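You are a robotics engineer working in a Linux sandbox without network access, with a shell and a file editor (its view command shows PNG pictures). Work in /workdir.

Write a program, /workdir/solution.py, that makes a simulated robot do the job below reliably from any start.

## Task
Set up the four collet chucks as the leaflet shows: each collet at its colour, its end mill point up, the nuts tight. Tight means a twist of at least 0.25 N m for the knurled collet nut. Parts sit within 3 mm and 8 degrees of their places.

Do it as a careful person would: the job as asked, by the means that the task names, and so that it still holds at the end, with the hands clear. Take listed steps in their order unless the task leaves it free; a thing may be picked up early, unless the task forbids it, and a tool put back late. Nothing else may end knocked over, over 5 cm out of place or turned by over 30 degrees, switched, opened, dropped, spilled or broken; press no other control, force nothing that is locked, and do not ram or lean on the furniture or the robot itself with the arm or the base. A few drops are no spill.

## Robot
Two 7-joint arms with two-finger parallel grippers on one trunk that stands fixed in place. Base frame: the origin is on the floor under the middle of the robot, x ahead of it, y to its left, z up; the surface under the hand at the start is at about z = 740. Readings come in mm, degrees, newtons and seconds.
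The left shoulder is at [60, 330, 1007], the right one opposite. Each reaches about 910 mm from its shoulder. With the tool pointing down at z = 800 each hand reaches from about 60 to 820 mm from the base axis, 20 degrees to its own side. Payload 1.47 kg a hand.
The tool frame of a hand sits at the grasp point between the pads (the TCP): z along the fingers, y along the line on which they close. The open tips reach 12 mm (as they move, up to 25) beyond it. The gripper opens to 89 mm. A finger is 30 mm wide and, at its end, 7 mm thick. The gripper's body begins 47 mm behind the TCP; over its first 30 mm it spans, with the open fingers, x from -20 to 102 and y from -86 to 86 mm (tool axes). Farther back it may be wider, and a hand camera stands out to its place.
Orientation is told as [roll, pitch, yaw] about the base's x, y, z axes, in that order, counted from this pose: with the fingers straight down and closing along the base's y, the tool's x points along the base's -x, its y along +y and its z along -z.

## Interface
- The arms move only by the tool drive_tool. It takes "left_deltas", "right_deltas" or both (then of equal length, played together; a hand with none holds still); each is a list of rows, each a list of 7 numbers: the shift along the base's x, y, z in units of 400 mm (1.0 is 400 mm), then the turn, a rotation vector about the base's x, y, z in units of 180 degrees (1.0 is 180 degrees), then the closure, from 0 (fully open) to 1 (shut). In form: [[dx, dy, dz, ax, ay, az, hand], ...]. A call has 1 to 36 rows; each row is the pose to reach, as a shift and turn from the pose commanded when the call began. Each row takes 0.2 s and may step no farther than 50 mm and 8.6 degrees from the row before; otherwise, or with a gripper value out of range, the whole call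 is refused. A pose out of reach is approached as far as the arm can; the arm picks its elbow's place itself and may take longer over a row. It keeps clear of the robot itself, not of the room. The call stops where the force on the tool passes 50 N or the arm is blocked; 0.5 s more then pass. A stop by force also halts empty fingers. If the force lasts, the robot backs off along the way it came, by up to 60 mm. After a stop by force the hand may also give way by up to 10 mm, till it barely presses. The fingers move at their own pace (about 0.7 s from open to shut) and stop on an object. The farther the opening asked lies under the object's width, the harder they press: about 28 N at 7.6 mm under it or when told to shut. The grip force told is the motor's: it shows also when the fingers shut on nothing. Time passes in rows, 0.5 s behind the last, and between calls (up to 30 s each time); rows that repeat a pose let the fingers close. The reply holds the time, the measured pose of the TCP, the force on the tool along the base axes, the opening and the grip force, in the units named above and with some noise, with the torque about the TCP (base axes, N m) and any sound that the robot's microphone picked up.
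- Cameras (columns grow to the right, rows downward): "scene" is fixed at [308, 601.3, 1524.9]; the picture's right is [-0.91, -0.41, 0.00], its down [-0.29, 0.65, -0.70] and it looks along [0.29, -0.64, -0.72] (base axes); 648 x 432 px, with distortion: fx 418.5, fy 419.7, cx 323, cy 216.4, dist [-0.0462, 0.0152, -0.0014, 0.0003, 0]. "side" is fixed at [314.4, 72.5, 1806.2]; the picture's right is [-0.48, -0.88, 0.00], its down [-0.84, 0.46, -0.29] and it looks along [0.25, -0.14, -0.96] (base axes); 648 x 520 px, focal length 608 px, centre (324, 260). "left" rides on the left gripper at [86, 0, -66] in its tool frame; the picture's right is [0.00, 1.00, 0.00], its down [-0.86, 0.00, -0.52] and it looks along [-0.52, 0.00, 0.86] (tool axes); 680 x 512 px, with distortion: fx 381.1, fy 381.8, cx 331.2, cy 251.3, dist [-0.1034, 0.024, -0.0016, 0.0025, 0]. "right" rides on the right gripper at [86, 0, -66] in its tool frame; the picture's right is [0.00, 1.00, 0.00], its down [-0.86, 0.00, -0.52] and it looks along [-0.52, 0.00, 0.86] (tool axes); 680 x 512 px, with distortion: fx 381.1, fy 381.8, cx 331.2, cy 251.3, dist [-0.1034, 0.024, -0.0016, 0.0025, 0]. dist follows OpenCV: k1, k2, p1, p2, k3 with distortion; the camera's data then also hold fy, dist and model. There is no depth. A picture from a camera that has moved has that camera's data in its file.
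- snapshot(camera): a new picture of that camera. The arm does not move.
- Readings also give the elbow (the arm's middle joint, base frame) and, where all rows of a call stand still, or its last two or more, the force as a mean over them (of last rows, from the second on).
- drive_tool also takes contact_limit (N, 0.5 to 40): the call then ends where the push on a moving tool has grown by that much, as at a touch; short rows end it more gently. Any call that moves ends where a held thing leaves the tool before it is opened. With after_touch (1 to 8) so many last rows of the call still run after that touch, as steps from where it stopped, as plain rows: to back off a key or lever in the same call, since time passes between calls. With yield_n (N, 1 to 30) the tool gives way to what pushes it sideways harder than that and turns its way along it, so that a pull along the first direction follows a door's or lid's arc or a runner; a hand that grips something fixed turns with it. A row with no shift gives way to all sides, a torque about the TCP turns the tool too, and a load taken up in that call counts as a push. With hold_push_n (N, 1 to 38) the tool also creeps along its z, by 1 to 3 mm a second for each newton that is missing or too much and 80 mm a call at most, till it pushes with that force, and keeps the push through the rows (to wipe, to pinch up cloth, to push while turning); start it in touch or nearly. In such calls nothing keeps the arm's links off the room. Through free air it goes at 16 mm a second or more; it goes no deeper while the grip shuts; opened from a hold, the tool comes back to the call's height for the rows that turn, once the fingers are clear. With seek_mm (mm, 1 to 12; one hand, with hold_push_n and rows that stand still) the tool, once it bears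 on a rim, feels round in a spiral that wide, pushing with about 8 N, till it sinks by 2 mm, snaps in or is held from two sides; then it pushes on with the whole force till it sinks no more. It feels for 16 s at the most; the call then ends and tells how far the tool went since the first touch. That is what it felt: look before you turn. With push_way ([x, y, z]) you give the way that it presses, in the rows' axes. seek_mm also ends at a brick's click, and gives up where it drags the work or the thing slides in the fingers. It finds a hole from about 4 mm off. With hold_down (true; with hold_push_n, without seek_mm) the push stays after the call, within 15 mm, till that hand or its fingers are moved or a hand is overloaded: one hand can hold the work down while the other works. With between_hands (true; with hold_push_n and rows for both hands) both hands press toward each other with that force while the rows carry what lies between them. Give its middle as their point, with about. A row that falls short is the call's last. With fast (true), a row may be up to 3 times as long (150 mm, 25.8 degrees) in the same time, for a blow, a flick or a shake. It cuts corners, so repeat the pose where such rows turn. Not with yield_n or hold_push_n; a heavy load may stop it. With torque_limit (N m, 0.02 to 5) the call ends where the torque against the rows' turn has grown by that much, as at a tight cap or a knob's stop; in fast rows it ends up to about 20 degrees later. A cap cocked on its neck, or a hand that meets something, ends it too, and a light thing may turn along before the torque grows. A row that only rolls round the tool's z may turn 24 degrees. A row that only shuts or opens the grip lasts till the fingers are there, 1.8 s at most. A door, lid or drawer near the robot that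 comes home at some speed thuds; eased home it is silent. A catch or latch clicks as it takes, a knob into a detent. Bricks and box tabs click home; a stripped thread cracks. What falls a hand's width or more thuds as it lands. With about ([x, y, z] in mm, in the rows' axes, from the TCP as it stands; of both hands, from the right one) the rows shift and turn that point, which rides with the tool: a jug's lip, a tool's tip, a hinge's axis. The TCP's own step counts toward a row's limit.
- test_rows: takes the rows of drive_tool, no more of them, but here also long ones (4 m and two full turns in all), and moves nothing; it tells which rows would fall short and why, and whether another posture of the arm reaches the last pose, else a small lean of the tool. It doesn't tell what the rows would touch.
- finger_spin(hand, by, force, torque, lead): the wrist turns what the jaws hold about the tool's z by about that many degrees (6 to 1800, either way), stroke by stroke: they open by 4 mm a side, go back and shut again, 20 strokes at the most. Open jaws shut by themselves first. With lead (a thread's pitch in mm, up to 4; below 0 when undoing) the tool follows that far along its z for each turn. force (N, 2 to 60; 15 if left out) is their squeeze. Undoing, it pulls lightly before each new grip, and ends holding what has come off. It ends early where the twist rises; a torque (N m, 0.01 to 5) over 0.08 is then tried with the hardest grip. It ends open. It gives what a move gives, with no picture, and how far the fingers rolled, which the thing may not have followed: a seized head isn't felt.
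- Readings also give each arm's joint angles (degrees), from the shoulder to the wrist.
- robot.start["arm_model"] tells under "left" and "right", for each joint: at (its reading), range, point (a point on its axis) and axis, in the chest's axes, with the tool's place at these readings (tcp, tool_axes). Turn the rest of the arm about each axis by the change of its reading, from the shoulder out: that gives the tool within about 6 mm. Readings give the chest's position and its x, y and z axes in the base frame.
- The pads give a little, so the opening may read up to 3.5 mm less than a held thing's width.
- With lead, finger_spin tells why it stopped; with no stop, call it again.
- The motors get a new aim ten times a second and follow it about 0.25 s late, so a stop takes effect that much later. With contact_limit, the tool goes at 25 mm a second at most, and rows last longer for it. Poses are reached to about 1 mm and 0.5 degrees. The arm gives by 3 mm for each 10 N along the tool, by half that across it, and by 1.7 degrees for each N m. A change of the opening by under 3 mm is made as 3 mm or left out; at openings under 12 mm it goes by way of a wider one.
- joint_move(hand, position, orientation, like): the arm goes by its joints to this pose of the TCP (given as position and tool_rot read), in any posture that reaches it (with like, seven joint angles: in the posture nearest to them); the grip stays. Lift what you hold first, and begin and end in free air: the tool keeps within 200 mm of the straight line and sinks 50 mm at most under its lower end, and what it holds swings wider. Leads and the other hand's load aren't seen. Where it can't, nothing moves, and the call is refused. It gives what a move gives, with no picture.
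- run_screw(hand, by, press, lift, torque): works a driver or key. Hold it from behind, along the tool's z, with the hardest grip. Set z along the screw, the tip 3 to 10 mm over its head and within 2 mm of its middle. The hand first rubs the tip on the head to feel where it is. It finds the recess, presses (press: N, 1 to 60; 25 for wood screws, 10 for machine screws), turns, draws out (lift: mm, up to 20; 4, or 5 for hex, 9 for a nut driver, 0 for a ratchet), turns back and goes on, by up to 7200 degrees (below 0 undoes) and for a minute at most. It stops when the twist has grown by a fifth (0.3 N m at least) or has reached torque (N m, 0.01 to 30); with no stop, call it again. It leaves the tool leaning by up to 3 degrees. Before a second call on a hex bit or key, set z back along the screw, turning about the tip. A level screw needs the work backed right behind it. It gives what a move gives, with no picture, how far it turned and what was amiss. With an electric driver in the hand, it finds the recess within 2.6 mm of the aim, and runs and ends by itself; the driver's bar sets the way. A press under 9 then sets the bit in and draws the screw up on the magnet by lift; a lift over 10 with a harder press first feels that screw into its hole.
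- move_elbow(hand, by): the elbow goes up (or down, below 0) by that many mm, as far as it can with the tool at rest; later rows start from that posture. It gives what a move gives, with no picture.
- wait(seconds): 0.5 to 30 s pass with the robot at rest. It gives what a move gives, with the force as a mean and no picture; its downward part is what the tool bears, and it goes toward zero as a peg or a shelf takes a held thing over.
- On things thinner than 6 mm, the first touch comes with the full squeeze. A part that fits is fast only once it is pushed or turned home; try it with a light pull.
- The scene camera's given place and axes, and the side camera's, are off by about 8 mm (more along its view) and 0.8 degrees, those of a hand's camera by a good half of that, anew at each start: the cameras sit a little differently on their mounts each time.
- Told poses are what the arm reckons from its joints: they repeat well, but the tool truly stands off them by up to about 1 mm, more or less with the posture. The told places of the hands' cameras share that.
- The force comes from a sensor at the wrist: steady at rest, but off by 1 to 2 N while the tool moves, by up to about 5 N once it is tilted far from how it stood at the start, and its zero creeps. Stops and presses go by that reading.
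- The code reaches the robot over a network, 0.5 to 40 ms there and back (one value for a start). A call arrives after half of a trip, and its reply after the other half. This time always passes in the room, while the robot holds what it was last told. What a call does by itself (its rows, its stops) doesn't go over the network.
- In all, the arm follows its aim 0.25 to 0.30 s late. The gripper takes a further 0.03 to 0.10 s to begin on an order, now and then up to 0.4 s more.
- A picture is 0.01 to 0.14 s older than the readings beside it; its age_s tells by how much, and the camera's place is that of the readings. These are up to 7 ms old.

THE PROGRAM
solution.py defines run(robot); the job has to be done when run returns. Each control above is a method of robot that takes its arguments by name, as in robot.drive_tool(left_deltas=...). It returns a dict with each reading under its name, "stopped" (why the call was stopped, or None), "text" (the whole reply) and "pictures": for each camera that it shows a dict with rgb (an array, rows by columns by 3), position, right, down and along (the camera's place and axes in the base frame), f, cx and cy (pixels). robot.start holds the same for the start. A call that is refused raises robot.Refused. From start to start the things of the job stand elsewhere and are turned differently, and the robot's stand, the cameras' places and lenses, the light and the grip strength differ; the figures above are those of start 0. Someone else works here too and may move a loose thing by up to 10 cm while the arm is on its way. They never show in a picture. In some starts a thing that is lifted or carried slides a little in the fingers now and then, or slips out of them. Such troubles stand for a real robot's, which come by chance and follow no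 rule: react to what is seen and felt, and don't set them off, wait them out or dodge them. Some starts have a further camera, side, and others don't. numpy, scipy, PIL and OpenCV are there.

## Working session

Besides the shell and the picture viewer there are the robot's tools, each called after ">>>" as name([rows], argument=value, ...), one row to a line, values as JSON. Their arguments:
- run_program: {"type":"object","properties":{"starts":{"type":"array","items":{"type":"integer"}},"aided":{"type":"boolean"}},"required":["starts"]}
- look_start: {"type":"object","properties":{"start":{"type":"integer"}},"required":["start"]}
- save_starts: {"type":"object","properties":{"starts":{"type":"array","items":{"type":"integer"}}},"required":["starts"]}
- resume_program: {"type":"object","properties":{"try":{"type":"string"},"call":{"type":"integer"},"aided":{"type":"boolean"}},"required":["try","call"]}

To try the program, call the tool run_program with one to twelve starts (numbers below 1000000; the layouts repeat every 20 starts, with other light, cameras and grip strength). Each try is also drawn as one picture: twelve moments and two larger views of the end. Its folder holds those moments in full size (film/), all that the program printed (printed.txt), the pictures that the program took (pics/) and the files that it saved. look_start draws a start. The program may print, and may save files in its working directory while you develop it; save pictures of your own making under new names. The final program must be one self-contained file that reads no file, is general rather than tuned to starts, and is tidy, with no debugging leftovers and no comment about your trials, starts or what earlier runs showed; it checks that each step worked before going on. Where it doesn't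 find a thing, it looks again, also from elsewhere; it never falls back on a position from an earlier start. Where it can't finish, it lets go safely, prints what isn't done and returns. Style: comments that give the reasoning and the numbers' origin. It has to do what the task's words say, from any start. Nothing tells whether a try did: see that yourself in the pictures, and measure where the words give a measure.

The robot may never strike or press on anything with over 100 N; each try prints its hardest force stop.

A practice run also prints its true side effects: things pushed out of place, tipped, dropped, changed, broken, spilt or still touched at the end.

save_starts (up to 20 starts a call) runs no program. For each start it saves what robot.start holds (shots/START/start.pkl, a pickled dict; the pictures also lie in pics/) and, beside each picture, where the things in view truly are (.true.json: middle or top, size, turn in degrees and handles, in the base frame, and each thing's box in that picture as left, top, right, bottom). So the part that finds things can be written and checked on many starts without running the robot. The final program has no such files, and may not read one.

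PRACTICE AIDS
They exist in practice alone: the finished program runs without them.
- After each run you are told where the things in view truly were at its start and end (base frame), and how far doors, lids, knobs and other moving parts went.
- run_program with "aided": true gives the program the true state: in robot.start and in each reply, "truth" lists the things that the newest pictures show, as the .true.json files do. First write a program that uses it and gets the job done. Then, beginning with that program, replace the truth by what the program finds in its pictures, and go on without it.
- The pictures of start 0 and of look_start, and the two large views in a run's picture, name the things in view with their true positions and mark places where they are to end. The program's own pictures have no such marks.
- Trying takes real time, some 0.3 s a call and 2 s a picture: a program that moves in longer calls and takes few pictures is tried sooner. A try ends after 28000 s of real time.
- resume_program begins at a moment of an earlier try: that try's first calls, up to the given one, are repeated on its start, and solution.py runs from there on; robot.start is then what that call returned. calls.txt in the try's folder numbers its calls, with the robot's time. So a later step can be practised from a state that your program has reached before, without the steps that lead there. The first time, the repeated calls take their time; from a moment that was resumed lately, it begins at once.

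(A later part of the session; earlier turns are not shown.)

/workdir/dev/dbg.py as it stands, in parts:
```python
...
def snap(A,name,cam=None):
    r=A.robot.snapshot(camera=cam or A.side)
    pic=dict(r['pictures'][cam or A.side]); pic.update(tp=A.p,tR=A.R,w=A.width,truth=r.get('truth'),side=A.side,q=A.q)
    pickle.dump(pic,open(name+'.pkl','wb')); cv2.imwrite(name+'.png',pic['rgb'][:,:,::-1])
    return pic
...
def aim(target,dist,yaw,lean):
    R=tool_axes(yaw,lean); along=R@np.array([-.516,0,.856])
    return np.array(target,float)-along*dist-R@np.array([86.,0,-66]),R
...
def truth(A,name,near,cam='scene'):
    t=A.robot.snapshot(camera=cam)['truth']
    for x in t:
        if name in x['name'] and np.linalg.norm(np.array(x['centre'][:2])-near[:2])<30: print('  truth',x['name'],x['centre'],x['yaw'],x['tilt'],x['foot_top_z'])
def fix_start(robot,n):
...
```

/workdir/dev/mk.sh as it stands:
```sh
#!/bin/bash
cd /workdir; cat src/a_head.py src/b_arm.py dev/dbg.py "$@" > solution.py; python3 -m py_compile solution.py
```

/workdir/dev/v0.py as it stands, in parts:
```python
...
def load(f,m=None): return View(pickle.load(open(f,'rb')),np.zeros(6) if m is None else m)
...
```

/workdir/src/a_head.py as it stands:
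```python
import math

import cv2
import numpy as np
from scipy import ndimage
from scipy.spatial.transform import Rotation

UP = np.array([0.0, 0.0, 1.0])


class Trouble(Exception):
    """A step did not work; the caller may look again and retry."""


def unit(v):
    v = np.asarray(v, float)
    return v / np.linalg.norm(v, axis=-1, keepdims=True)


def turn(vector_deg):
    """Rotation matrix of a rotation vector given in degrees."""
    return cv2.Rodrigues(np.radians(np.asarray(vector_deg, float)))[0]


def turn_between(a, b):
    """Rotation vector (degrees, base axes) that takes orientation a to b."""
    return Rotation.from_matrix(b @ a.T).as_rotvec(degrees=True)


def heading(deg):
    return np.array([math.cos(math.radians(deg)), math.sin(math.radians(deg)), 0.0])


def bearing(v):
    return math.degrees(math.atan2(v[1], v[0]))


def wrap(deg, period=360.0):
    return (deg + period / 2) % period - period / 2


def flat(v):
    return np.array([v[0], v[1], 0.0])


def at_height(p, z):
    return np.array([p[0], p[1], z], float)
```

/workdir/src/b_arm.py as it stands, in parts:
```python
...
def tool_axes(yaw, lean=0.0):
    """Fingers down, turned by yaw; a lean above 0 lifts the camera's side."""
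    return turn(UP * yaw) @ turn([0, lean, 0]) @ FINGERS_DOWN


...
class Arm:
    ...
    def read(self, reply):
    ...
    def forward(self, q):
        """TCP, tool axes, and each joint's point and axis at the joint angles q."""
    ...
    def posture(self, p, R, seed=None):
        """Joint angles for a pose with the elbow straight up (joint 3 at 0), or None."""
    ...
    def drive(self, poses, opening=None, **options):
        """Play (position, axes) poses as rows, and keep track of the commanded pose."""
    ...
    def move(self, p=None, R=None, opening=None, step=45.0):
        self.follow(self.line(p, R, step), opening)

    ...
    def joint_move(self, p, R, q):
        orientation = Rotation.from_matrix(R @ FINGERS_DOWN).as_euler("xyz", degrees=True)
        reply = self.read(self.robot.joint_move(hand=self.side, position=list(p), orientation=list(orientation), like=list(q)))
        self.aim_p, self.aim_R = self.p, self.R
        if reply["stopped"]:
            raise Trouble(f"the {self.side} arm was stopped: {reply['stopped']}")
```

View /workdir/dev/m0.png

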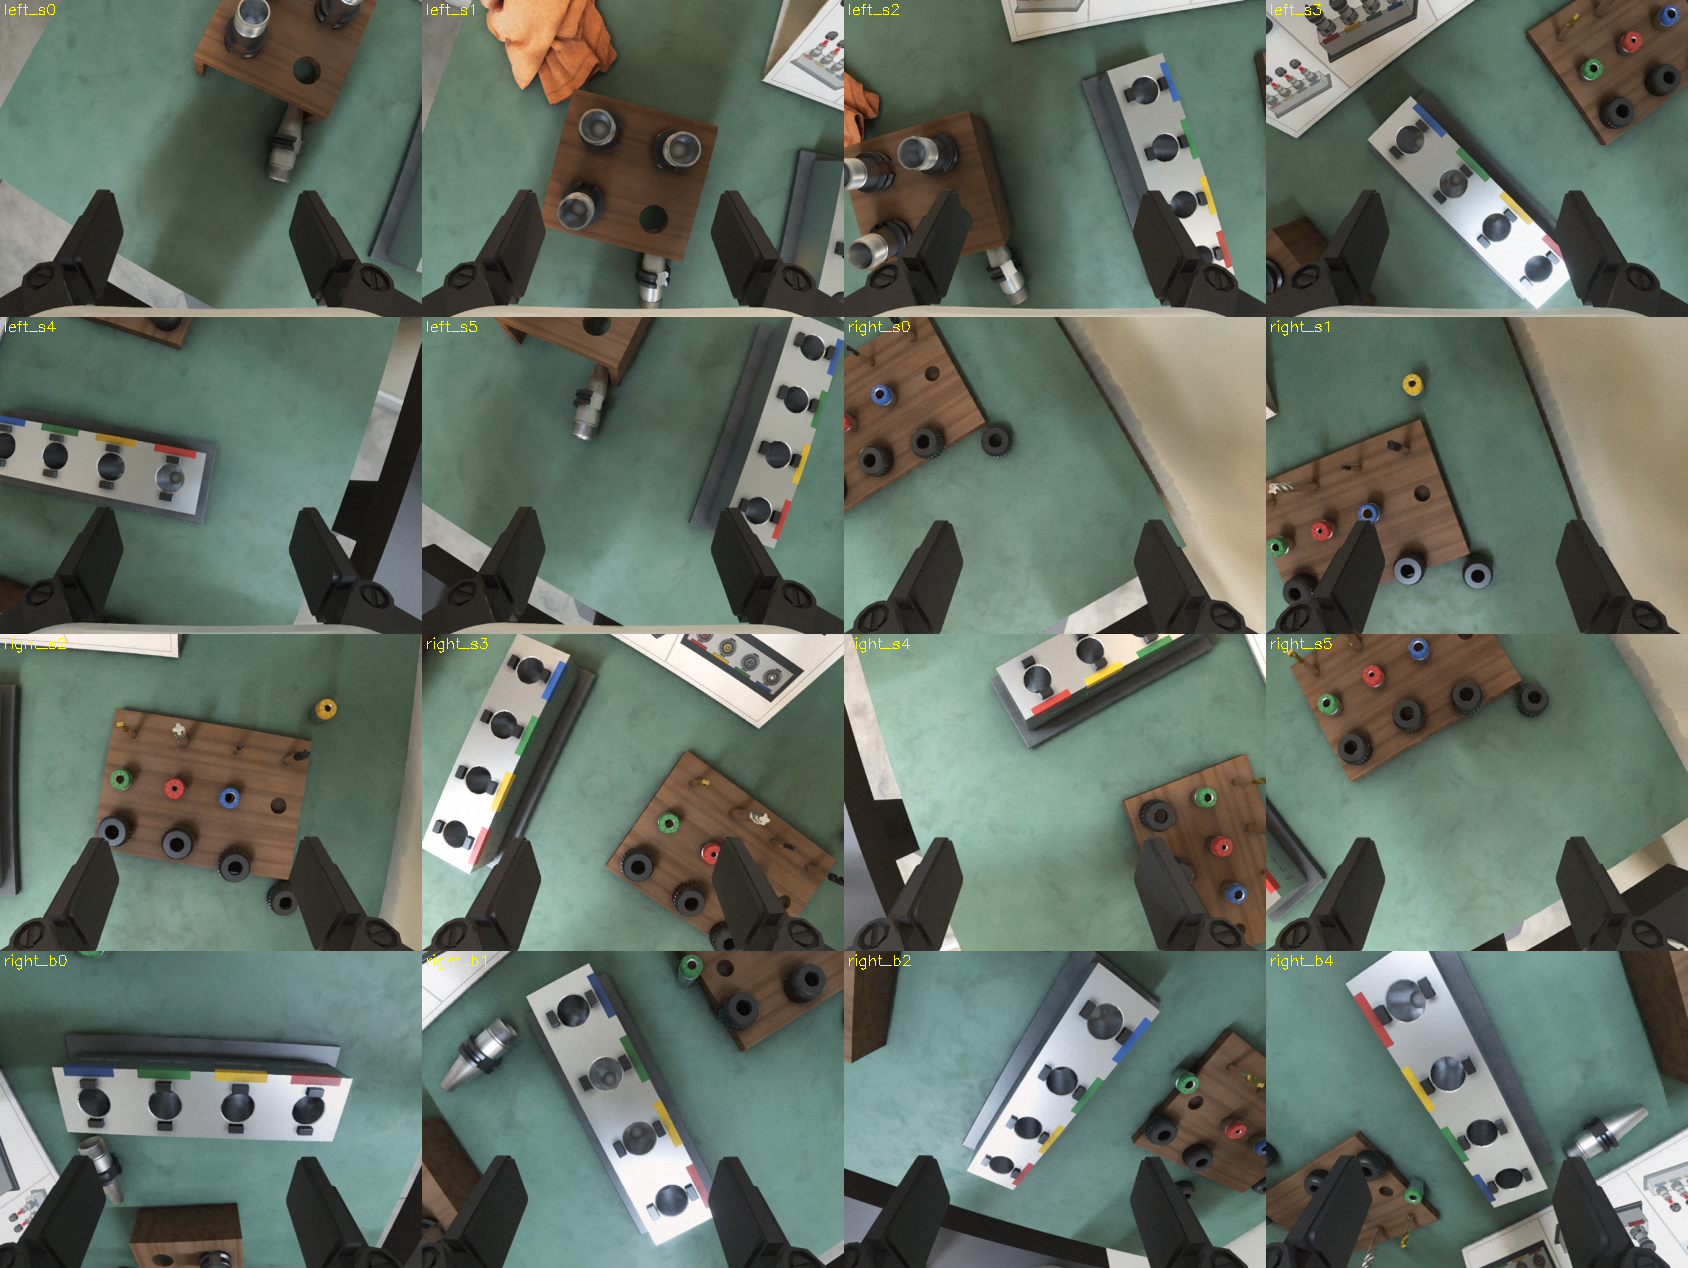

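```bash
cd /workdir && cat > dev/t4.py <<'EOF'
def campose(cam,yaw,lean):
    R=tool_axes(yaw,lean); return np.array(cam,float)-R@np.array([86.,0,-66]),R
def jm(A,p,R):
    q=A.posture(p,R)
    if q is None or abs(q[6])>165: return False
    try: A.joint_move(p,R,q)
    except A.robot.Refused as e: print('refused',p,str(e)[:100]); return False
    return True
def run(robot):
    L=Arm(robot,'left'); R=Arm(robot,'right')
    th=robot.start['truth']; pickle.dump(th,open('truth.pk','wb'))
    rng=np.random.default_rng(int(L.p[0]*10))
    def home(A):
        if A.aim_p[2]<990: A.move(at_height(A.aim_p,1000))
        jm(A,np.array([400,330 if A is L else -250,1060.]),tool_axes(180))
    def survey(A,s,tag):
        for k,(x,y,t) in enumerate([(450,420,30),(650,420,20),(650,240,-10),(640,60,-35),(450,50,-70),(450,230,30)]):
            if jm(A,*campose([x,max(s*y,-370),1060],180+s*t,31)): snap(A,f'{A.side}_{tag}{k}')
    home(L); home(R)
    B=np.array([t['centre'] for t in th if 'block' in t['name']][0]); B[2]=802
    for A,s in((L,1),(R,-1)):
        survey(A,s,'s')
        phi=bearing(B-A.shoulder); d=flat(B-A.shoulder); C=A.shoulder+unit(d)*min(np.linalg.norm(d),620); C[2]=802
        for k,(a,lean,dist) in enumerate([(60,5,230),(120,30,230),(180,0,260),(240,30,230),(300,5,230)]):
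            p,Rr=aim(C,dist,phi+a,lean); p[2]=max(p[2],915)
            if jm(A,p,Rr): snap(A,f'{A.side}_b{k}')
        if A is R:
            T=np.mean([t['centre'] for t in th if 'mill' in t['name']],0); T[0]-=50; T[2]=770
            for k,(dy,yaw,lean,dist) in enumerate([(60,230,20,220),(-60,140,20,220),(0,180,5,230)]):
                p,Rr=aim(T+[0,dy,0],dist,yaw,lean); p[2]=max(p[2],900)
                if jm(A,p,Rr): snap(A,f'{A.side}_o{k}')
        else:
            T=np.mean([t['centre'] for t in th if 'chuck' in t['name']],0); T[2]=830
            for k,(yaw,lean,dist) in enumerate([(230,20,220),(130,20,220),(180,5,230)]):
                p,Rr=aim(T,dist,yaw,lean); p[2]=max(p[2],920)
                if jm(A,p,Rr): snap(A,f'{A.side}_o{k}')
        home(A)
    drop=[]
    for kind,n in(('chuck',2),('nut',2),('d collet',1),('n collet',1),('mill',3)):
        c=[t for t in th if t['name'].endswith(kind) and t['tilt']<3 and t['centre'][2]>760 and np.hypot(t['centre'][0]-60,abs(t['centre'][1])-330)<690]
        drop+=[c[i] for i in rng.permutation(len(c))[:n]]
    last=L
    for t in drop:
        A=L if 'chuck' in t['name'] else R; s=1 if A is L else -1; c=np.array(t['centre']); top=t['foot_top_z'][1]
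        if A is not last: home(last); last=A
        try:
            w=t['size'][0] if A is R else 32
            jm(A,at_height(c,930),tool_axes(180)); A.move(at_height(c,top+45),opening=w+22); snap(A,f'{A.side}_p{drop.index(t)}')
            A.move(at_height(c,top+25-{'chuck':34,'nut':18,'collet':13,'mill':22}[t['name'].split()[-1]])); A.drive([(A.aim_p,A.aim_R)],max(0,w-12))
            A.move(at_height(c,950)); snap(A,f'{A.side}_h{drop.index(t)}')
            for _ in range(20):
                p=np.array([rng.uniform(480,640),s*rng.uniform(60,330),950]); T=tool_axes(180+rng.uniform(-60,60),rng.uniform(0,50))
                if jm(A,p,T): break
            A.drive([(A.aim_p,A.aim_R)],89)
        except Trouble as e:
            print(t['name'],str(e)[-90:-40]); A.drive([(A.aim_p,A.aim_R)],89)
    home(last)
    for A,s in((L,1),(R,-1)):
        survey(A,s,'t'); home(A)
        now=robot.snapshot(camera='scene')['truth']; pickle.dump(now,open('truth2.pk','wb')); k=0
        for t in now:
            c=np.array(t['centre'])
            if 'block' in t['name'] or c[1]*s<0 or c[2]<735 or any(np.linalg.norm(c-u['centre'])<3 for u in th): continue
            for dy in(-45,45):
                p,Rr=aim(c,200,180+dy+bearing(c-A.shoulder),15); p[2]=max(p[2],900); p[1]=max(p[1],-400); p[0]=min(p[0],690)
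                if jm(A,p,Rr): snap(A,f'{A.side}_c{k:02d}'); k+=1
        home(A)
EOF
dev/mk.sh dev/t4.py
```

```text
(no output)
```

>>> run_program(starts=[21,42,24,66,27,31,53,34,75,97], aided=true)

```text
start 21: the program crashed; ended at 221 s after 182 calls; force stops 0; side effects: chuck on the floor; collet nut was dropped, not set down; collet was dropped, not set down; collet was dropped, not set down; chuck was dropped, not set down; collet nut was dropped, not set down; picture: runs/013_start21/film.png
truly, at the start (base frame, mm): setting block middle [577.0, 85.0, 774.0], turned -62.0 degrees; collet chuck middle [580.0, 410.0, 808.0], turned 90.0 degrees; red collet middle [644.0, -190.0, 763.0], turned 90.0 degrees; six millimetre end mill middle [704.0, -257.0, 774.0], turned 90.0 degrees; collet chuck middle [511.0, 335.0, 792.0], turned -80.0 degrees; yellow collet middle [629.0, -408.0, 757.0], turned -39.0 degrees; eight millimetre end mill middle [703.0, -121.0, 777.0], turned 90.0 degrees; collet chuck middle [660.0, 410.0, 808.0], turned 180.0 degrees; green collet middle [643.0, -122.0, 763.0], turned 90.0 degrees; ten millimetre end mill middle [705.0, -325.0, 782.0], turned 90.0 degrees; collet chuck middle [660.0, 330.0, 808.0], turned 90.0 degrees; blue collet middle [644.0, -258.0, 763.0], turned 90.0 degrees; twelve millimetre end mill middle [704.0, -189.0, 787.0], turned 90.0 degrees; knurled collet nut middle [577.0, -122.0, 767.0], turned 90.0 degrees; knurled collet nut middle [578.0, -190.0, 767.0], turned 90.0 degrees; knurled collet nut middle [503.0, -231.0, 751.0], turned 149.0 degrees
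truly, at the end (base frame, mm): setting block middle [577.0, 85.0, 774.0], turned -62.0 degrees; collet chuck middle [581.0, 409.0, 808.0], turned 89.0 degrees; red collet middle [556.0, -308.0, 767.0], turned 79.0 degrees; six millimetre end mill middle [583.0, -82.0, 757.0], turned 136.0 degrees; collet chuck middle [511.0, 335.0, 792.0], turned -80.0 degrees; yellow collet middle [629.0, -408.0, 757.0], turned -39.0 degrees; eight millimetre end mill middle [537.0, -34.0, 744.0], turned 122.0 degrees; collet chuck middle [622.0, 243.0, 763.0], turned 104.0 degrees; green collet middle [550.0, -70.0, 751.0], turned 6.0 degrees; ten millimetre end mill middle [633.0, -145.0, 792.0], turned 87.0 degrees; collet chuck middle [89.0, 335.0, 23.0], turned -170.0 degrees; blue collet middle [643.0, -258.0, 763.0], turned 91.0 degrees; twelve millimetre end mill middle [702.0, -189.0, 787.0], turned 91.0 degrees; knurled collet nut middle [585.0, -399.0, 751.0], turned 108.0 degrees; knurled collet nut middle [583.0, -258.0, 767.0], turned 109.0 degrees; knurled collet nut middle [503.0, -231.0, 751.0], turned 149.0 degrees
Traceback (most recent call last):
  File "solution.py", line 294, in run
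    survey(A,s,'t'); home(A)
                     ~~~~^^^
  File "solution.py", line 249, in home
    if A.aim_p[2]<990: A.move(at_height(A.aim_p,1000))
                       ~~~~~~^^^^^^^^^^^^^^^^^^^^^^^^^
  File "solution.py", line 162, in move
    self.follow(self.line(p, R, step), opening)
    ~~~~~~~~~~~^^^^^^^^^^^^^^^^^^^^^^^^^^^^^^^^
  File "solution.py", line 158, in follow
    raise Trouble(f"the {self.side} hand was stopped: {stop}")
<run_path>.Trouble: the right hand was stopped: stopped in row 1 (right hand): the arm was blocked; the commanded pose is now the measured one

start 42: the program ran to its end; ended at 278 s after 213 calls; force stops 0; side effects: collet nut on the floor; chuck was dropped, not set down; collet was dropped, not set down; collet nut was dropped, not set down; collet nut was dropped, not set down; chuck mill was dropped, not set down; picture: runs/013_start42/film.png
truly, at the start (base frame, mm): setting block middle [593.0, -4.0, 774.0], turned -12.0 degrees; collet chuck middle [580.0, 255.0, 808.0], turned 93.0 degrees; red collet middle [637.0, -346.0, 763.0], turned 90.0 degrees; six millimetre end mill middle [697.0, -414.0, 774.0], turned 90.0 degrees; collet chuck middle [473.0, 210.0, 792.0], turned 106.0 degrees; yellow collet middle [746.0, -557.0, 757.0], turned -171.0 degrees; eight millimetre end mill middle [697.0, -278.0, 777.0], turned 90.0 degrees; collet chuck middle [659.0, 259.0, 808.0], turned -177.0 degrees; green collet middle [637.0, -278.0, 763.0], turned 90.0 degrees; ten millimetre end mill middle [697.0, -482.0, 782.0], turned 90.0 degrees; collet chuck middle [664.0, 179.0, 808.0], turned 93.0 degrees; blue collet middle [637.0, -414.0, 763.0], turned 90.0 degrees; twelve millimetre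 end mill middle [697.0, -346.0, 787.0], turned 90.0 degrees; knurled collet nut middle [580.0, -253.0, 767.0], turned -162.0 degrees; knurled collet nut middle [578.0, -354.0, 767.0], turned -92.0 degrees; knurled collet nut middle [491.0, -407.0, 751.0], turned -171.0 degrees
truly, at the end (base frame, mm): setting block middle [593.0, -5.0, 774.0], turned -12.0 degrees; collet chuck middle [579.0, 254.0, 808.0], turned 93.0 degrees; red collet middle [554.0, -144.0, 757.0], turned 96.0 degrees; six millimetre end mill middle [521.0, -203.0, 769.0], turned 116.0 degrees; collet chuck middle [713.0, 422.0, 765.0], turned 153.0 degrees; yellow collet middle [746.0, -557.0, 757.0], turned -171.0 degrees; eight millimetre end mill middle [695.0, -278.0, 777.0], turned 90.0 degrees; collet chuck middle [666.0, 109.0, 763.0], turned -89.0 degrees; green collet middle [664.0, -319.0, 767.0], turned 164.0 degrees; ten millimetre end mill middle [596.0, -75.0, 776.0], turned 65.0 degrees; collet chuck middle [663.0, 179.0, 808.0], turned 93.0 degrees; blue collet middle [635.0, -414.0, 763.0], turned 90.0 degrees; twelve millimetre end mill middle [491.0, -348.0, 746.0], turned -158.0 degrees; knurled collet nut middle [598.0, -109.0, 751.0], turned -71.0 degrees; knurled collet nut middle [-1489.0, 42.0, 21.0], turned 153.0 degrees; knurled collet nut middle [491.0, -407.0, 751.0], turned -171.0 degrees

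start 24: the program crashed; ended at 213 s after 176 calls; force stops 0; side effects: chuck mill was dropped, not set down; collet was dropped, not set down; chuck was dropped, not set down; collet nut was dropped, not set down; collet was dropped, not set down; picture: runs/013_start24/film.png
truly, at the start (base frame, mm): setting block middle [564.0, 112.0, 774.0], turned -137.0 degrees; collet chuck middle [580.0, 410.0, 808.0], turned 90.0 degrees; red collet middle [637.0, -196.0, 763.0], turned 90.0 degrees; six millimetre end mill middle [697.0, -264.0, 774.0], turned 90.0 degrees; collet chuck middle [476.0, 355.0, 792.0], turned -43.0 degrees; yellow collet middle [736.0, -435.0, 757.0], turned 101.0 degrees; eight millimetre end mill middle [697.0, -128.0, 777.0], turned 90.0 degrees; collet chuck middle [660.0, 410.0, 808.0], turned -180.0 degrees; green collet middle [637.0, -128.0, 763.0], turned 90.0 degrees; ten millimetre end mill middle [697.0, -332.0, 782.0], turned 90.0 degrees; collet chuck middle [660.0, 330.0, 808.0], turned 90.0 degrees; blue collet middle [637.0, -264.0, 763.0], turned 90.0 degrees; twelve millimetre end mill middle [697.0, -196.0, 787.0], turned 90.0 degrees; knurled collet nut middle [571.0, -128.0, 767.0], turned 90.0 degrees; knurled collet nut middle [480.0, -186.0, 751.0], turned -69.0 degrees; knurled collet nut middle [567.0, -281.0, 767.0], turned -87.0 degrees
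truly, at the end (base frame, mm): 
six millimetre end mill ped (right hand): the held thing left the tool; th
Traceback (most recent call last):
  File "solution.py", line 294, in run
    survey(A,s,'t'); home(A)
                     ~~~~^^^
  File "solution.py", line 249, in home
    if A.aim_p[2]<990: A.move(at_height(A.aim_p,1000))
                       ~~~~~~^^^^^^^^^^^^^^^^^^^^^^^^^
  File "solution.py", line 162, in move
    self.follow(self.line(p, R, step), opening)
    ~~~~~~~~~~~^^^^^^^^^^^^^^^^^^^^^^^^^^^^^^^^
  File "solution.py", line 158, in follow
    raise Trouble(f"the {self.side} hand was stopped: {stop}")
<run_path>.Trouble: the right hand was stopped: stopped in row 1 (right hand): the arm was blocked; the commanded pose is now the measured one

start 66: the program crashed; ended at 58 s after 43 calls; force stops 0; side effects: none; picture: runs/013_start66/film.png
truly, at the start (base frame, mm): setting block middle [645.0, 131.0, 774.0], turned -29.0 degrees; collet chuck middle [630.0, 410.0, 808.0], turned 90.0 degrees; red collet middle [687.0, -196.0, 763.0], turned 90.0 degrees; six millimetre end mill middle [747.0, -264.0, 774.0], turned 90.0 degrees; collet chuck middle [555.0, 347.0, 792.0], turned 113.0 degrees; yellow collet middle [646.0, -415.0, 757.0], turned 122.0 degrees; eight millimetre end mill middle [747.0, -128.0, 777.0], turned 90.0 degrees; collet chuck middle [710.0, 410.0, 808.0], turned 180.0 degrees; green collet middle [687.0, -128.0, 763.0], turned 90.0 degrees; ten millimetre end mill middle [747.0, -332.0, 782.0], turned 90.0 degrees; collet chuck middle [710.0, 330.0, 808.0], turned 90.0 degrees; blue collet middle [687.0, -264.0, 763.0], turned 90.0 degrees; twelve millimetre end mill middle [747.0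, -196.0, 787.0], turned 90.0 degrees; knurled collet nut middle [621.0, -128.0, 767.0], turned 90.0 degrees; knurled collet nut middle [621.0, -196.0, 767.0], turned 90.0 degrees; knurled collet nut middle [546.0, -262.0, 751.0], turned 96.0 degrees
truly, at the end (base frame, mm): setting block middle [645.0, 131.0, 774.0], turned -29.0 degrees; collet chuck middle [630.0, 410.0, 808.0], turned 90.0 degrees; red collet middle [687.0, -196.0, 763.0], turned 90.0 degrees; six millimetre end mill middle [747.0, -264.0, 774.0], turned 90.0 degrees; collet chuck middle [555.0, 347.0, 792.0], turned 113.0 degrees; yellow collet middle [646.0, -415.0, 757.0], turned 122.0 degrees; eight millimetre end mill middle [747.0, -128.0, 777.0], turned 90.0 degrees; collet chuck middle [710.0, 410.0, 808.0], turned 180.0 degrees; green collet middle [687.0, -128.0, 763.0], turned 90.0 degrees; ten millimetre end mill middle [747.0, -332.0, 782.0], turned 90.0 degrees; collet chuck middle [710.0, 330.0, 808.0], turned 90.0 degrees; blue collet middle [687.0, -264.0, 763.0], turned 90.0 degrees; twelve millimetre end mill middle [747.0, -196.0, 787.0], turned 90.0 degrees; knurled collet nut middle [621.0, -128.0, 767.0], turned 90.0 degrees; knurled collet nut middle [621.0, -196.0, 767.0], turned 90.0 degrees; knurled collet nut middle [546.0, -262.0, 751.0], turned 96.0 degrees
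Traceback (most recent call last):
  File "solution.py", line 257, in run
    survey(A,s,'s')
    ~~~~~~^^^^^^^^^
  File "solution.py", line 253, in survey
    if jm(A,*campose([x,max(s*y,-370),1060],180+s*t,31)): snap(A,f'{A.side}_{tag}{k}')
       ~~^^^^^^^^^^^^^^^^^^^^^^^^^^^^^^^^^^^^^^^^^^^^^^^
  File "solution.py", line 241, in jm
    try: A.joint_move(p,R,q)
         ~~~~~~~~~~~~^^^^^^^
  File "solution.py", line 197, in joint_move
    raise Trouble(f"the {self.side} arm was stopped: {reply['stopped']}")
<run_path>.Trouble: the right arm was stopped: stopped (right hand): the arm was blocked (forearm on something outside); the commanded pose is now the measured one

start 27: the program ran to its end; ended at 208 s after 179 calls; force stops 0; side effects: collet nut was dropped, not set down; collet nut was dropped, not set down; collet was dropped, not set down; collet was dropped, not set down; picture: runs/013_start27/film.png
truly, at the start (base frame, mm): setting block middle [601.0, 29.0, 774.0], turned -140.0 degrees; collet chuck middle [580.0, 310.0, 808.0], turned 90.0 degrees; red collet middle [637.0, -296.0, 763.0], turned 90.0 degrees; six millimetre end mill middle [697.0, -364.0, 774.0], turned 90.0 degrees; collet chuck middle [499.0, 258.0, 792.0], turned -130.0 degrees; yellow collet middle [761.0, -504.0, 757.0], turned -94.0 degrees; eight millimetre end mill middle [697.0, -228.0, 777.0], turned 90.0 degrees; collet chuck middle [660.0, 310.0, 808.0], turned -180.0 degrees; green collet middle [637.0, -228.0, 763.0], turned 90.0 degrees; ten millimetre end mill middle [697.0, -432.0, 782.0], turned 90.0 degrees; collet chuck middle [660.0, 230.0, 808.0], turned 90.0 degrees; blue collet middle [637.0, -364.0, 763.0], turned 90.0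 degrees; twelve millimetre end mill middle [697.0, -296.0, 787.0], turned 90.0 degrees; knurled collet nut middle [571.0, -228.0, 767.0], turned 90.0 degrees; knurled collet nut middle [571.0, -296.0, 767.0], turned 90.0 degrees; knurled collet nut middle [527.0, -367.0, 760.0], turned -65.0 degrees
truly, at the end (base frame, mm):

start 31: the program ran to its end; ended at 277 s after 214 calls; force stops 0; side effects: none; picture: runs/013_start31/film.png
truly, at the start (base frame, mm): setting block middle [601.0, -143.0, 774.0], turned 3.0 degrees; collet chuck middle [579.0, 262.0, 808.0], turned 90.0 degrees; red collet middle [637.0, -346.0, 763.0], turned 90.0 degrees; six millimetre end mill middle [697.0, -414.0, 774.0], turned 90.0 degrees; collet chuck middle [477.0, 236.0, 792.0], turned -143.0 degrees; yellow collet middle [777.0, -396.0, 757.0], turned -108.0 degrees; eight millimetre end mill middle [697.0, -278.0, 777.0], turned 90.0 degrees; collet chuck middle [659.0, 262.0, 808.0], turned -180.0 degrees; green collet middle [637.0, -278.0, 763.0], turned 90.0 degrees; ten millimetre end mill middle [697.0, -482.0, 782.0], turned 90.0 degrees; collet chuck middle [659.0, 182.0, 808.0], turned 90.0 degrees; blue collet middle [637.0, -414.0, 763.0], turned 90.0 degrees; twelve millimetre end mill middle [697.0, -346.0, 787.0], turned 90.0 degrees; knurled collet nut middle [571.0, -278.0, 767.0], turned 90.0 degrees; knurled collet nut middle [571.0, -346.0, 767.0], turned 90.0 degrees; knurled collet nut middle [509.0, -365.0, 751.0], turned 25.0 degrees
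truly, at the end (base frame, mm): setting block middle [601.0, -143.0, 774.0], turned 3.0 degrees; collet chuck middle [511.0, 146.0, 792.0], turned 117.0 degrees; red collet middle [665.0, -335.0, 767.0], turned 127.0 degrees; six millimetre end mill middle [461.0, 89.0, 743.0], turned -61.0 degrees; collet chuck middle [477.0, 236.0, 792.0], turned -143.0 degrees; yellow collet middle [777.0, -396.0, 757.0], turned -108.0 degrees; eight millimetre end mill middle [697.0, -278.0, 777.0], turned 90.0 degrees; collet chuck middle [579.0, 183.0, 808.0], turned -124.0 degrees; green collet middle [602.0, -321.0, 767.0], turned -85.0 degrees; ten millimetre end mill middle [563.0, 83.0, 745.0], turned -85.0 degrees; collet chuck middle [658.0, 182.0, 808.0], turned 90.0 degrees; blue collet middle [637.0, -414.0, 763.0], turned 90.0 degrees; twelve millimetre end mill middle [537.0, 117.0, 746.0], turned -89.0 degrees; knurled collet nut middle [501.0, -287.0, 751.0], turned 127.0 degrees; knurled collet nut middle [573.0, -349.0, 767.0], turned 87.0 degrees; knurled collet nut middle [509.0, -366.0, 751.0], turned 24.0 degrees
refused [491.76 -90.23 931.69] it found no way there; nothing moved
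knurled collet nut w 4 (right hand): the held thing left the tool; th

start 53: the program ran to its end; ended at 264 s after 204 calls; force stops 0; side effects: collet nut was dropped, not set down; chuck was dropped, not set down; collet was dropped, not set down; collet nut was dropped, not set down; chuck mill was dropped, not set down; picture: runs/013_start53/film.png
truly, at the start (base frame, mm): setting block middle [511.0, -25.0, 774.0], turned 6.0 degrees; collet chuck middle [529.0, 381.0, 808.0], turned 87.0 degrees; red collet middle [587.0, -246.0, 763.0], turned 90.0 degrees; six millimetre end mill middle [647.0, -314.0, 774.0], turned 90.0 degrees; collet chuck middle [443.0, 331.0, 792.0], turned -179.0 degrees; yellow collet middle [641.0, -444.0, 757.0], turned -69.0 degrees; eight millimetre end mill middle [647.0, -178.0, 777.0], turned 90.0 degrees; collet chuck middle [609.0, 377.0, 808.0], turned 177.0 degrees; green collet middle [583.0, -133.0, 757.0], turned -112.0 degrees; ten millimetre end mill middle [647.0, -382.0, 782.0], turned 90.0 degrees; collet chuck middle [605.0, 298.0, 808.0], turned 87.0 degrees; blue collet middle [587.0, -314.0, 763.0], turned 90.0 degrees; twelve millimetre end mill middle [647.0, -246.0, 787.0], turned 90.0 degrees; knurled collet nut middle [521.0, -178.0, 767.0], turned 90.0 degrees; knurled collet nut middle [521.0, -246.0, 767.0], turned 90.0 degrees; knurled collet nut middle [492.0, -333.0, 767.0], turned 34.0 degrees
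truly, at the end (base frame, mm): setting block middle [511.0, -25.0, 774.0], turned 6.0 degrees; collet chuck middle [516.0, 67.0, 763.0], turned 131.0 degrees; red collet middle [433.0, -248.0, 757.0], turned 77.0 degrees; six millimetre end mill middle [647.0, -314.0, 774.0], turned 90.0 degrees; collet chuck middle [443.0, 331.0, 792.0], turned -179.0 degrees; yellow collet middle [641.0, -444.0, 757.0], turned -69.0 degrees; eight millimetre end mill middle [548.0, -271.0, 760.0], turned 30.0 degrees; collet chuck middle [583.0, 70.0, 792.0], turned -155.0 degrees; green collet middle [583.0, -133.0, 757.0], turned -112.0 degrees; ten millimetre end mill middle [532.0, -129.0, 776.0], turned 137.0 degrees; collet chuck middle [604.0, 296.0, 808.0], turned 87.0 degrees; blue collet middle [587.0, -314.0, 763.0], turned 90.0 degrees; twelve millimetre end mill middle [655.0, -294.0, 762.0], turned 120.0 degrees; knurled collet nut middle [520.0, -178.0, 767.0], turned 90.0 degrees; knurled collet nut middle [622.0, -181.0, 767.0], turned 72.0 degrees; knurled collet nut middle [514.0, -337.0, 767.0], turned 143.0 degrees

start 34: the program ran to its end; ended at 296 s after 226 calls; force stops 0; side effects: collet was dropped, not set down; collet was dropped, not set down; chuck was dropped, not set down; collet nut was dropped, not set down; chuck was dropped, not set down; collet nut was dropped, not set down; picture: runs/013_start34/film.png
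truly, at the start (base frame, mm): setting block middle [597.0, 43.0, 774.0], turned -78.0 degrees; collet chuck middle [560.0, 361.0, 808.0], turned 98.0 degrees; red collet middle [634.0, -242.0, 763.0], turned 87.0 degrees; six millimetre end mill middle [690.0, -314.0, 774.0], turned 87.0 degrees; collet chuck middle [572.0, 282.0, 808.0], turned -172.0 degrees; yellow collet middle [725.0, -451.0, 757.0], turned -105.0 degrees; eight millimetre end mill middle [698.0, -178.0, 777.0], turned 87.0 degrees; collet chuck middle [640.0, 373.0, 808.0], turned -172.0 degrees; green collet middle [638.0, -174.0, 763.0], turned 87.0 degrees; ten millimetre end mill middle [686.0, -381.0, 782.0], turned 87.0 degrees; collet chuck middle [651.0, 293.0, 808.0], turned 98.0 degrees; blue collet middle [630.0, -310.0, 763.0], turned 87.0 degrees; twelve millimetre end mill middle [694.0, -246.0, 787.0], turned 87.0 degrees; knurled collet nut middle [572.0, -170.0, 767.0], turned 87.0 degrees; knurled collet nut middle [577.0, -231.0, 767.0], turned -85.0 degrees; knurled collet nut middle [518.0, -302.0, 760.0], turned 74.0 degrees
truly, at the end (base frame, mm): setting block middle [597.0, 43.0, 774.0], turned -78.0 degrees; collet chuck middle [561.0, 364.0, 808.0], turned 99.0 degrees; red collet middle [581.0, -293.0, 767.0], turned 64.0 degrees; six millimetre end mill middle [609.0, -127.0, 743.0], turned 88.0 degrees; collet chuck middle [571.0, 285.0, 808.0], turned -172.0 degrees; yellow collet middle [725.0, -451.0, 757.0], turned -105.0 degrees; eight millimetre end mill middle [465.0, -141.0, 744.0], turned 155.0 degrees; collet chuck middle [601.0, 220.0, 763.0], turned -85.0 degrees; green collet middle [531.0, -97.0, 751.0], turned -62.0 degrees; ten millimetre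 end mill middle [668.0, -168.0, 761.0], turned 58.0 degrees; collet chuck middle [453.0, 108.0, 762.0], turned -31.0 degrees; blue collet middle [630.0, -310.0, 763.0], turned 87.0 degrees; twelve millimetre end mill middle [694.0, -246.0, 787.0], turned 87.0 degrees; knurled collet nut middle [662.0, -290.0, 767.0], turned 4.0 degrees; knurled collet nut middle [581.0, -259.0, 767.0], turned -60.0 degrees; knurled collet nut middle [518.0, -302.0, 760.0], turned 74.0 degrees

start 75: the program crashed; ended at 235 s after 194 calls; force stops 0; side effects: collet was dropped, not set down; collet nut was dropped, not set down; collet was dropped, not set down; collet nut was dropped, not set down; pressed on window with the arm or base; picture: runs/013_start75/film.png
truly, at the start (base frame, mm): setting block middle [668.0, 116.0, 774.0], turned 88.0 degrees; collet chuck middle [580.0, 410.0, 808.0], turned 90.0 degrees; red collet middle [637.0, -196.0, 763.0], turned 90.0 degrees; six millimetre end mill middle [697.0, -264.0, 774.0], turned 90.0 degrees; collet chuck middle [506.0, 288.0, 792.0], turned 132.0 degrees; yellow collet middle [613.0, -423.0, 757.0], turned 117.0 degrees; eight millimetre end mill middle [697.0, -128.0, 777.0], turned 90.0 degrees; collet chuck middle [660.0, 410.0, 808.0], turned 180.0 degrees; green collet middle [637.0, -128.0, 763.0], turned 90.0 degrees; ten millimetre end mill middle [697.0, -332.0, 782.0], turned 90.0 degrees; collet chuck middle [660.0, 330.0, 808.0], turned 90.0 degrees; blue collet middle [637.0, -264.0, 763.0], turned 90.0 degrees; twelve millimetre end mill middle [697.0, -196.0, 787.0], turned 90.0 degrees; knurled collet nut middle [571.0, -128.0, 767.0], turned 90.0 degrees; knurled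 collet nut middle [571.0, -196.0, 767.0], turned 90.0 degrees; knurled collet nut middle [498.0, -285.0, 751.0], turned -120.0 degrees
truly, at the end (base frame, mm): setting block middle [668.0, 116.0, 774.0], turned 88.0 degrees; collet chuck middle [580.0, 410.0, 808.0], turned 90.0 degrees; red collet middle [509.0, -321.0, 751.0], turned -39.0 degrees; six millimetre end mill middle [533.0, -190.0, 769.0], turned 144.0 degrees; collet chuck middle [567.0, 236.0, 763.0], turned 139.0 degrees; yellow collet middle [613.0, -423.0, 757.0], turned 117.0 degrees; eight millimetre end mill middle [409.0, -298.0, 744.0], turned 74.0 degrees; collet chuck middle [474.0, 119.0, 763.0], turned 43.0 degrees; green collet middle [592.0, -140.0, 773.0], turned -114.0 degrees; ten millimetre end mill middle [697.0, -332.0, 782.0], turned 90.0 degrees; collet chuck middle [660.0, 330.0, 808.0], turned 90.0 degrees; blue collet middle [637.0, -264.0, 763.0], turned 90.0 degrees; twelve millimetre end mill middle [543.0, -240.0, 762.0], turned -123.0 degrees; knurled collet nut middle [602.0, 184.0, 761.0], turned 87.0 degrees; knurled collet nut middle [563.0, 4.0, 751.0], turned 118.0 degrees; knurled collet nut middle [496.0, -284.0, 751.0], turned -122.0 degrees
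refused [ 627.65 -163.38  950.  ] it found no way there; nothing moved
Traceback (most recent call last):
  File "solution.py", line 294, in run
    survey(A,s,'t'); home(A)
                     ~~~~^^^
  File "solution.py", line 249, in home
    if A.aim_p[2]<990: A.move(at_height(A.aim_p,1000))
                       ~~~~~~^^^^^^^^^^^^^^^^^^^^^^^^^
  File "solution.py", line 162, in move
    self.follow(self.line(p, R, step), opening)
    ~~~~~~~~~~~^^^^^^^^^^^^^^^^^^^^^^^^^^^^^^^^
  File "solution.py", line 158, in follow
    raise Trouble(f"the {self.side} hand was stopped: {stop}")
<run_path>.Trouble: the right hand was stopped: stopped in row 1 (right hand): the arm was blocked (forearm on something outside); the commanded pose is now the measured one

start 97: the program ran to its end; ended at 262 s after 215 calls; force stops 0; side effects: chuck is still touched; collet was dropped, not set down; collet nut was dropped, not set down; chuck mill was dropped, not set down; collet was dropped, not set down; picture: runs/013_start97/film.png
truly, at the start (base frame, mm): setting block middle [514.0, 4.0, 774.0], turned 48.0 degrees; collet chuck middle [516.0, 298.0, 808.0], turned 94.0 degrees; red collet middle [587.0, -296.0, 763.0], turned 90.0 degrees; six millimetre end mill middle [647.0, -364.0, 774.0], turned 90.0 degrees; collet chuck middle [521.0, 218.0, 808.0], turned -176.0 degrees; yellow collet middle [587.0, -432.0, 763.0], turned 90.0 degrees; eight millimetre end mill middle [647.0, -228.0, 777.0], turned 90.0 degrees; collet chuck middle [595.0, 303.0, 808.0], turned -176.0 degrees; green collet middle [587.0, -228.0, 763.0], turned 90.0 degrees; ten millimetre end mill middle [647.0, -432.0, 782.0], turned 90.0 degrees; collet chuck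 middle [601.0, 223.0, 808.0], turned 94.0 degrees; blue collet middle [587.0, -364.0, 763.0], turned 90.0 degrees; twelve millimetre end mill middle [647.0, -296.0, 787.0], turned 90.0 degrees; knurled collet nut middle [521.0, -228.0, 767.0], turned 90.0 degrees; knurled collet nut middle [521.0, -296.0, 767.0], turned 90.0 degrees; knurled collet nut middle [456.0, -378.0, 751.0], turned 170.0 degrees
truly, at the end (base frame, mm): setting block middle [514.0, 4.0, 774.0], turned 48.0 degrees; collet chuck middle [556.0, 196.0, 856.0], turned 37.0 degrees; red collet middle [633.0, -282.0, 773.0], turned 136.0 degrees; six millimetre end mill middle [563.0, -354.0, 759.0], turned 138.0 degrees; collet chuck middle [521.0, 218.0, 808.0], turned -176.0 degrees; yellow collet middle [587.0, -432.0, 763.0], turned 90.0 degrees; eight millimetre end mill middle [577.0, -134.0, 772.0], turned 34.0 degrees; collet chuck middle [595.0, 303.0, 808.0], turned -176.0 degrees; green collet middle [619.0, -150.0, 751.0], turned 76.0 degrees; ten millimetre end mill middle [647.0, -432.0, 782.0], turned 90.0 degrees; collet chuck middle [182.0, 274.0, 739.0], turned -29.0 degrees; blue collet middle [587.0, -364.0, 763.0], turned 90.0 degrees; twelve millimetre end mill middle [508.0, -116.0, 746.0], turned -61.0 degrees; knurled collet nut middle [512.0, -253.0, 767.0], turned 138.0 degrees; knurled collet nut middle [553.0, -292.0, 767.0], turned 101.0 degrees; knurled collet nut middle [456.0, -378.0, 751.0], turned 170.0 degrees
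refused [178.31 283.95 900.  ] it found no way there; nothing moved
refused [172.05 270.31 900.  ] it found no way there; nothing moved
```

```bash
cd /workdir && cat > dev/ex9.py <<'EOF'
exec(open('dev/v0.py').read()); exec(open('src/b_arm.py').read())
class Rb: start=pickle.load(open('shots/1/start.pkl','rb'))
A=Arm(Rb,'right')
for d in('013_start21','013_start66','013_start75'):
  print(d)
  for f in sorted(glob.glob(f'runs/{d}/right_[st]*.pkl')):
    p=pickle.load(open(f,'rb')); tp,tR,pts,ax=A.forward(p['q']); e=pts[3]-90*ax[3]
    print(f[-6:-4],np.round(p['q']),np.round(A.posture(p['tp'],p['tR'])),np.round(e),round(e[1]-48))
EOF
python3 dev/ex9.py
```

```text
013_start21
s0 [  3. -40.  -0. 163. -30.  34.  54.] [  3. -40.   0. 163. -30.  34.  54.] [ -85. -428. 1264.] -476
s1 [ -0.   1.  -1. 129. -24.  23.  38.] [ -2.   1.   0. 129. -24.  23.  38.] [ 114. -421. 1299.] -469
s2 [  4.   1.   5. 131.   2.  18.  -4.] [  9.   1.   0. 131.   3.  18.  -4.] [ 129. -411. 1299.] -459
s3 [ 23.   9.   0. 120.  16.  22. -24.] [ 24.   9.   0. 120.  16.  21. -24.] [ 184. -374. 1289.] -422
s4 [ 26. -16.   1. 144.  38.  35. -72.] [ 27. -16.   0. 144.  38.  35. -71.] [  71. -423. 1304.] -471
s5 [ 30. -28.   1. 152. -38.  47.  85.] [ 31. -29.   0. 152. -38.  47.  85.] [  25. -454. 1290.] -502
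t0 [  3. -40.  -0. 162. -30.  35.  54.] [  3. -40.   0. 162. -30.  35.  54.] [ -85. -428. 1265.] -476
t1 [ -0.   1.  -1. 129. -25.  23.  39.] [ -2.   1.   0. 129. -25.  23.  39.] [ 113. -421. 1300.] -469
t2 [  4.   1.   4. 130.   2.  18.  -4.] [  9.   1.   0. 130.   3.  18.  -4.] [ 129. -411. 1299.] -459
t3 [ 22.   9.   2. 120.  16.  21. -24.] [ 24.   9.   0. 120.  16.  21. -25.] [ 184. -375. 1289.] -423
t4 [ 24. -16.   2. 143.  39.  36. -72.] [ 27. -16.   0. 143.  38.  35. -72.] [  71. -422. 1304.] -470
t5 [ 30. -28.   1. 151. -37.  47.  84.] [ 31. -28.   0. 151. -38.  47.  85.] [  26. -452. 1291.] -500
013_start66
s0 [  3. -40.  -0. 162. -30.  35.  54.] [  3. -40.   0. 162. -30.  35.  54.] [ -84. -428. 1265.] -476
s1 [  1.   1.  -2. 129. -25.  23.  40.] [ -2.   1.   0. 129. -25.  23.  39.] [ 115. -421. 1299.] -469
s2 [  5.   1.   4. 131.   2.  18.  -4.] [  9.   1.   0. 131.   3.  17.  -4.] [ 129. -411. 1299.] -459
s3 [ 23.   9.   2. 120.  15.  21. -24.] [ 24.   9.   0. 120.  15.  21. -24.] [ 185. -374. 1289.] -422
s4 [ 25. -16.   2. 144.  39.  36. -72.] [ 27. -17.   0. 144.  38.  35. -72.] [  69. -423. 1304.] -471
013_start75
s0 [  2. -40.   0. 162. -29.  35.  54.] [  3. -40.   0. 162. -29.  35.  54.] [ -83. -426. 1266.] -474
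s1 [  3.   1.  -4. 129. -25.  23.  39.] [ -2.   1.   0. 129. -25.  23.  39.] [ 114. -421. 1300.] -469
s2 [  7.   1.   2. 131.   2.  18.  -3.] [  9.   1.   0. 131.   2.  18.  -3.] [ 130. -410. 1299.] -458
s3 [ 22.   9.   2. 120.  15.  22. -24.] [ 24.   9.   0. 120.  15.  22. -24.] [ 185. -374. 1289.] -422
s4 [ 25. -16.   2. 144.  39.  35. -72.] [ 27. -17.   0. 144.  38.  35. -72.] [  70. -423. 1304.] -471
s5 [ 30. -28.   1. 152. -37.  47.  84.] [ 31. -29.   0. 152. -38.  47.  84.] [  24. -453. 1290.] -501
t0 [  2. -40.   1. 163. -29.  34.  53.] [  3. -40.   0. 163. -30.  35.  54.] [ -85. -425. 1265.] -473
t1 [  2.   1.  -4. 129. -25.  23.  40.] [ -2.   1.   0. 129. -25.  23.  39.] [ 115. -421. 1299.] -469
t2 [  6.   1.   2. 130.   2.  18.  -4.] [  9.   1.   0. 130.   2.  18.  -4.] [ 129. -411. 1299.] -459
t3 [ 22.   9.   1. 120.  15.  21. -24.] [ 24.   9.   0. 120.  16.  21. -24.] [ 184. -375. 1289.] -423
t4 [ 25. -16.   2. 143.  39.  35. -72.] [ 27. -16.   0. 144.  38.  35. -72.] [  71. -423. 1304.] -471
t5 [ 30. -28.   1. 152. -37.  47.  84.] [ 31. -28.   0. 152. -38.  47.  85.] [  25. -452. 1291.] -500
```

```bash
cd /workdir && ls runs/013_start75/film; python3 - <<'EOF'
import cv2,glob,numpy as np
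a=[cv2.imread(f'/workdir/runs/013_start{n}/film.png')[600:,:640] for n in (21,66,75,24)]
cv2.imwrite('/workdir/dev/v.png',np.vstack([np.hstack(a[:2]),np.hstack(a[2:])]))
EOF
```

```text
00_0s.png
01_20s.png
02_38s.png
03_56s.png
04_76s.png
05_94s.png
06_106s.png
07_126s.png
08_149s.png
09_175s.png
10_203s.png
11_235s.png
```

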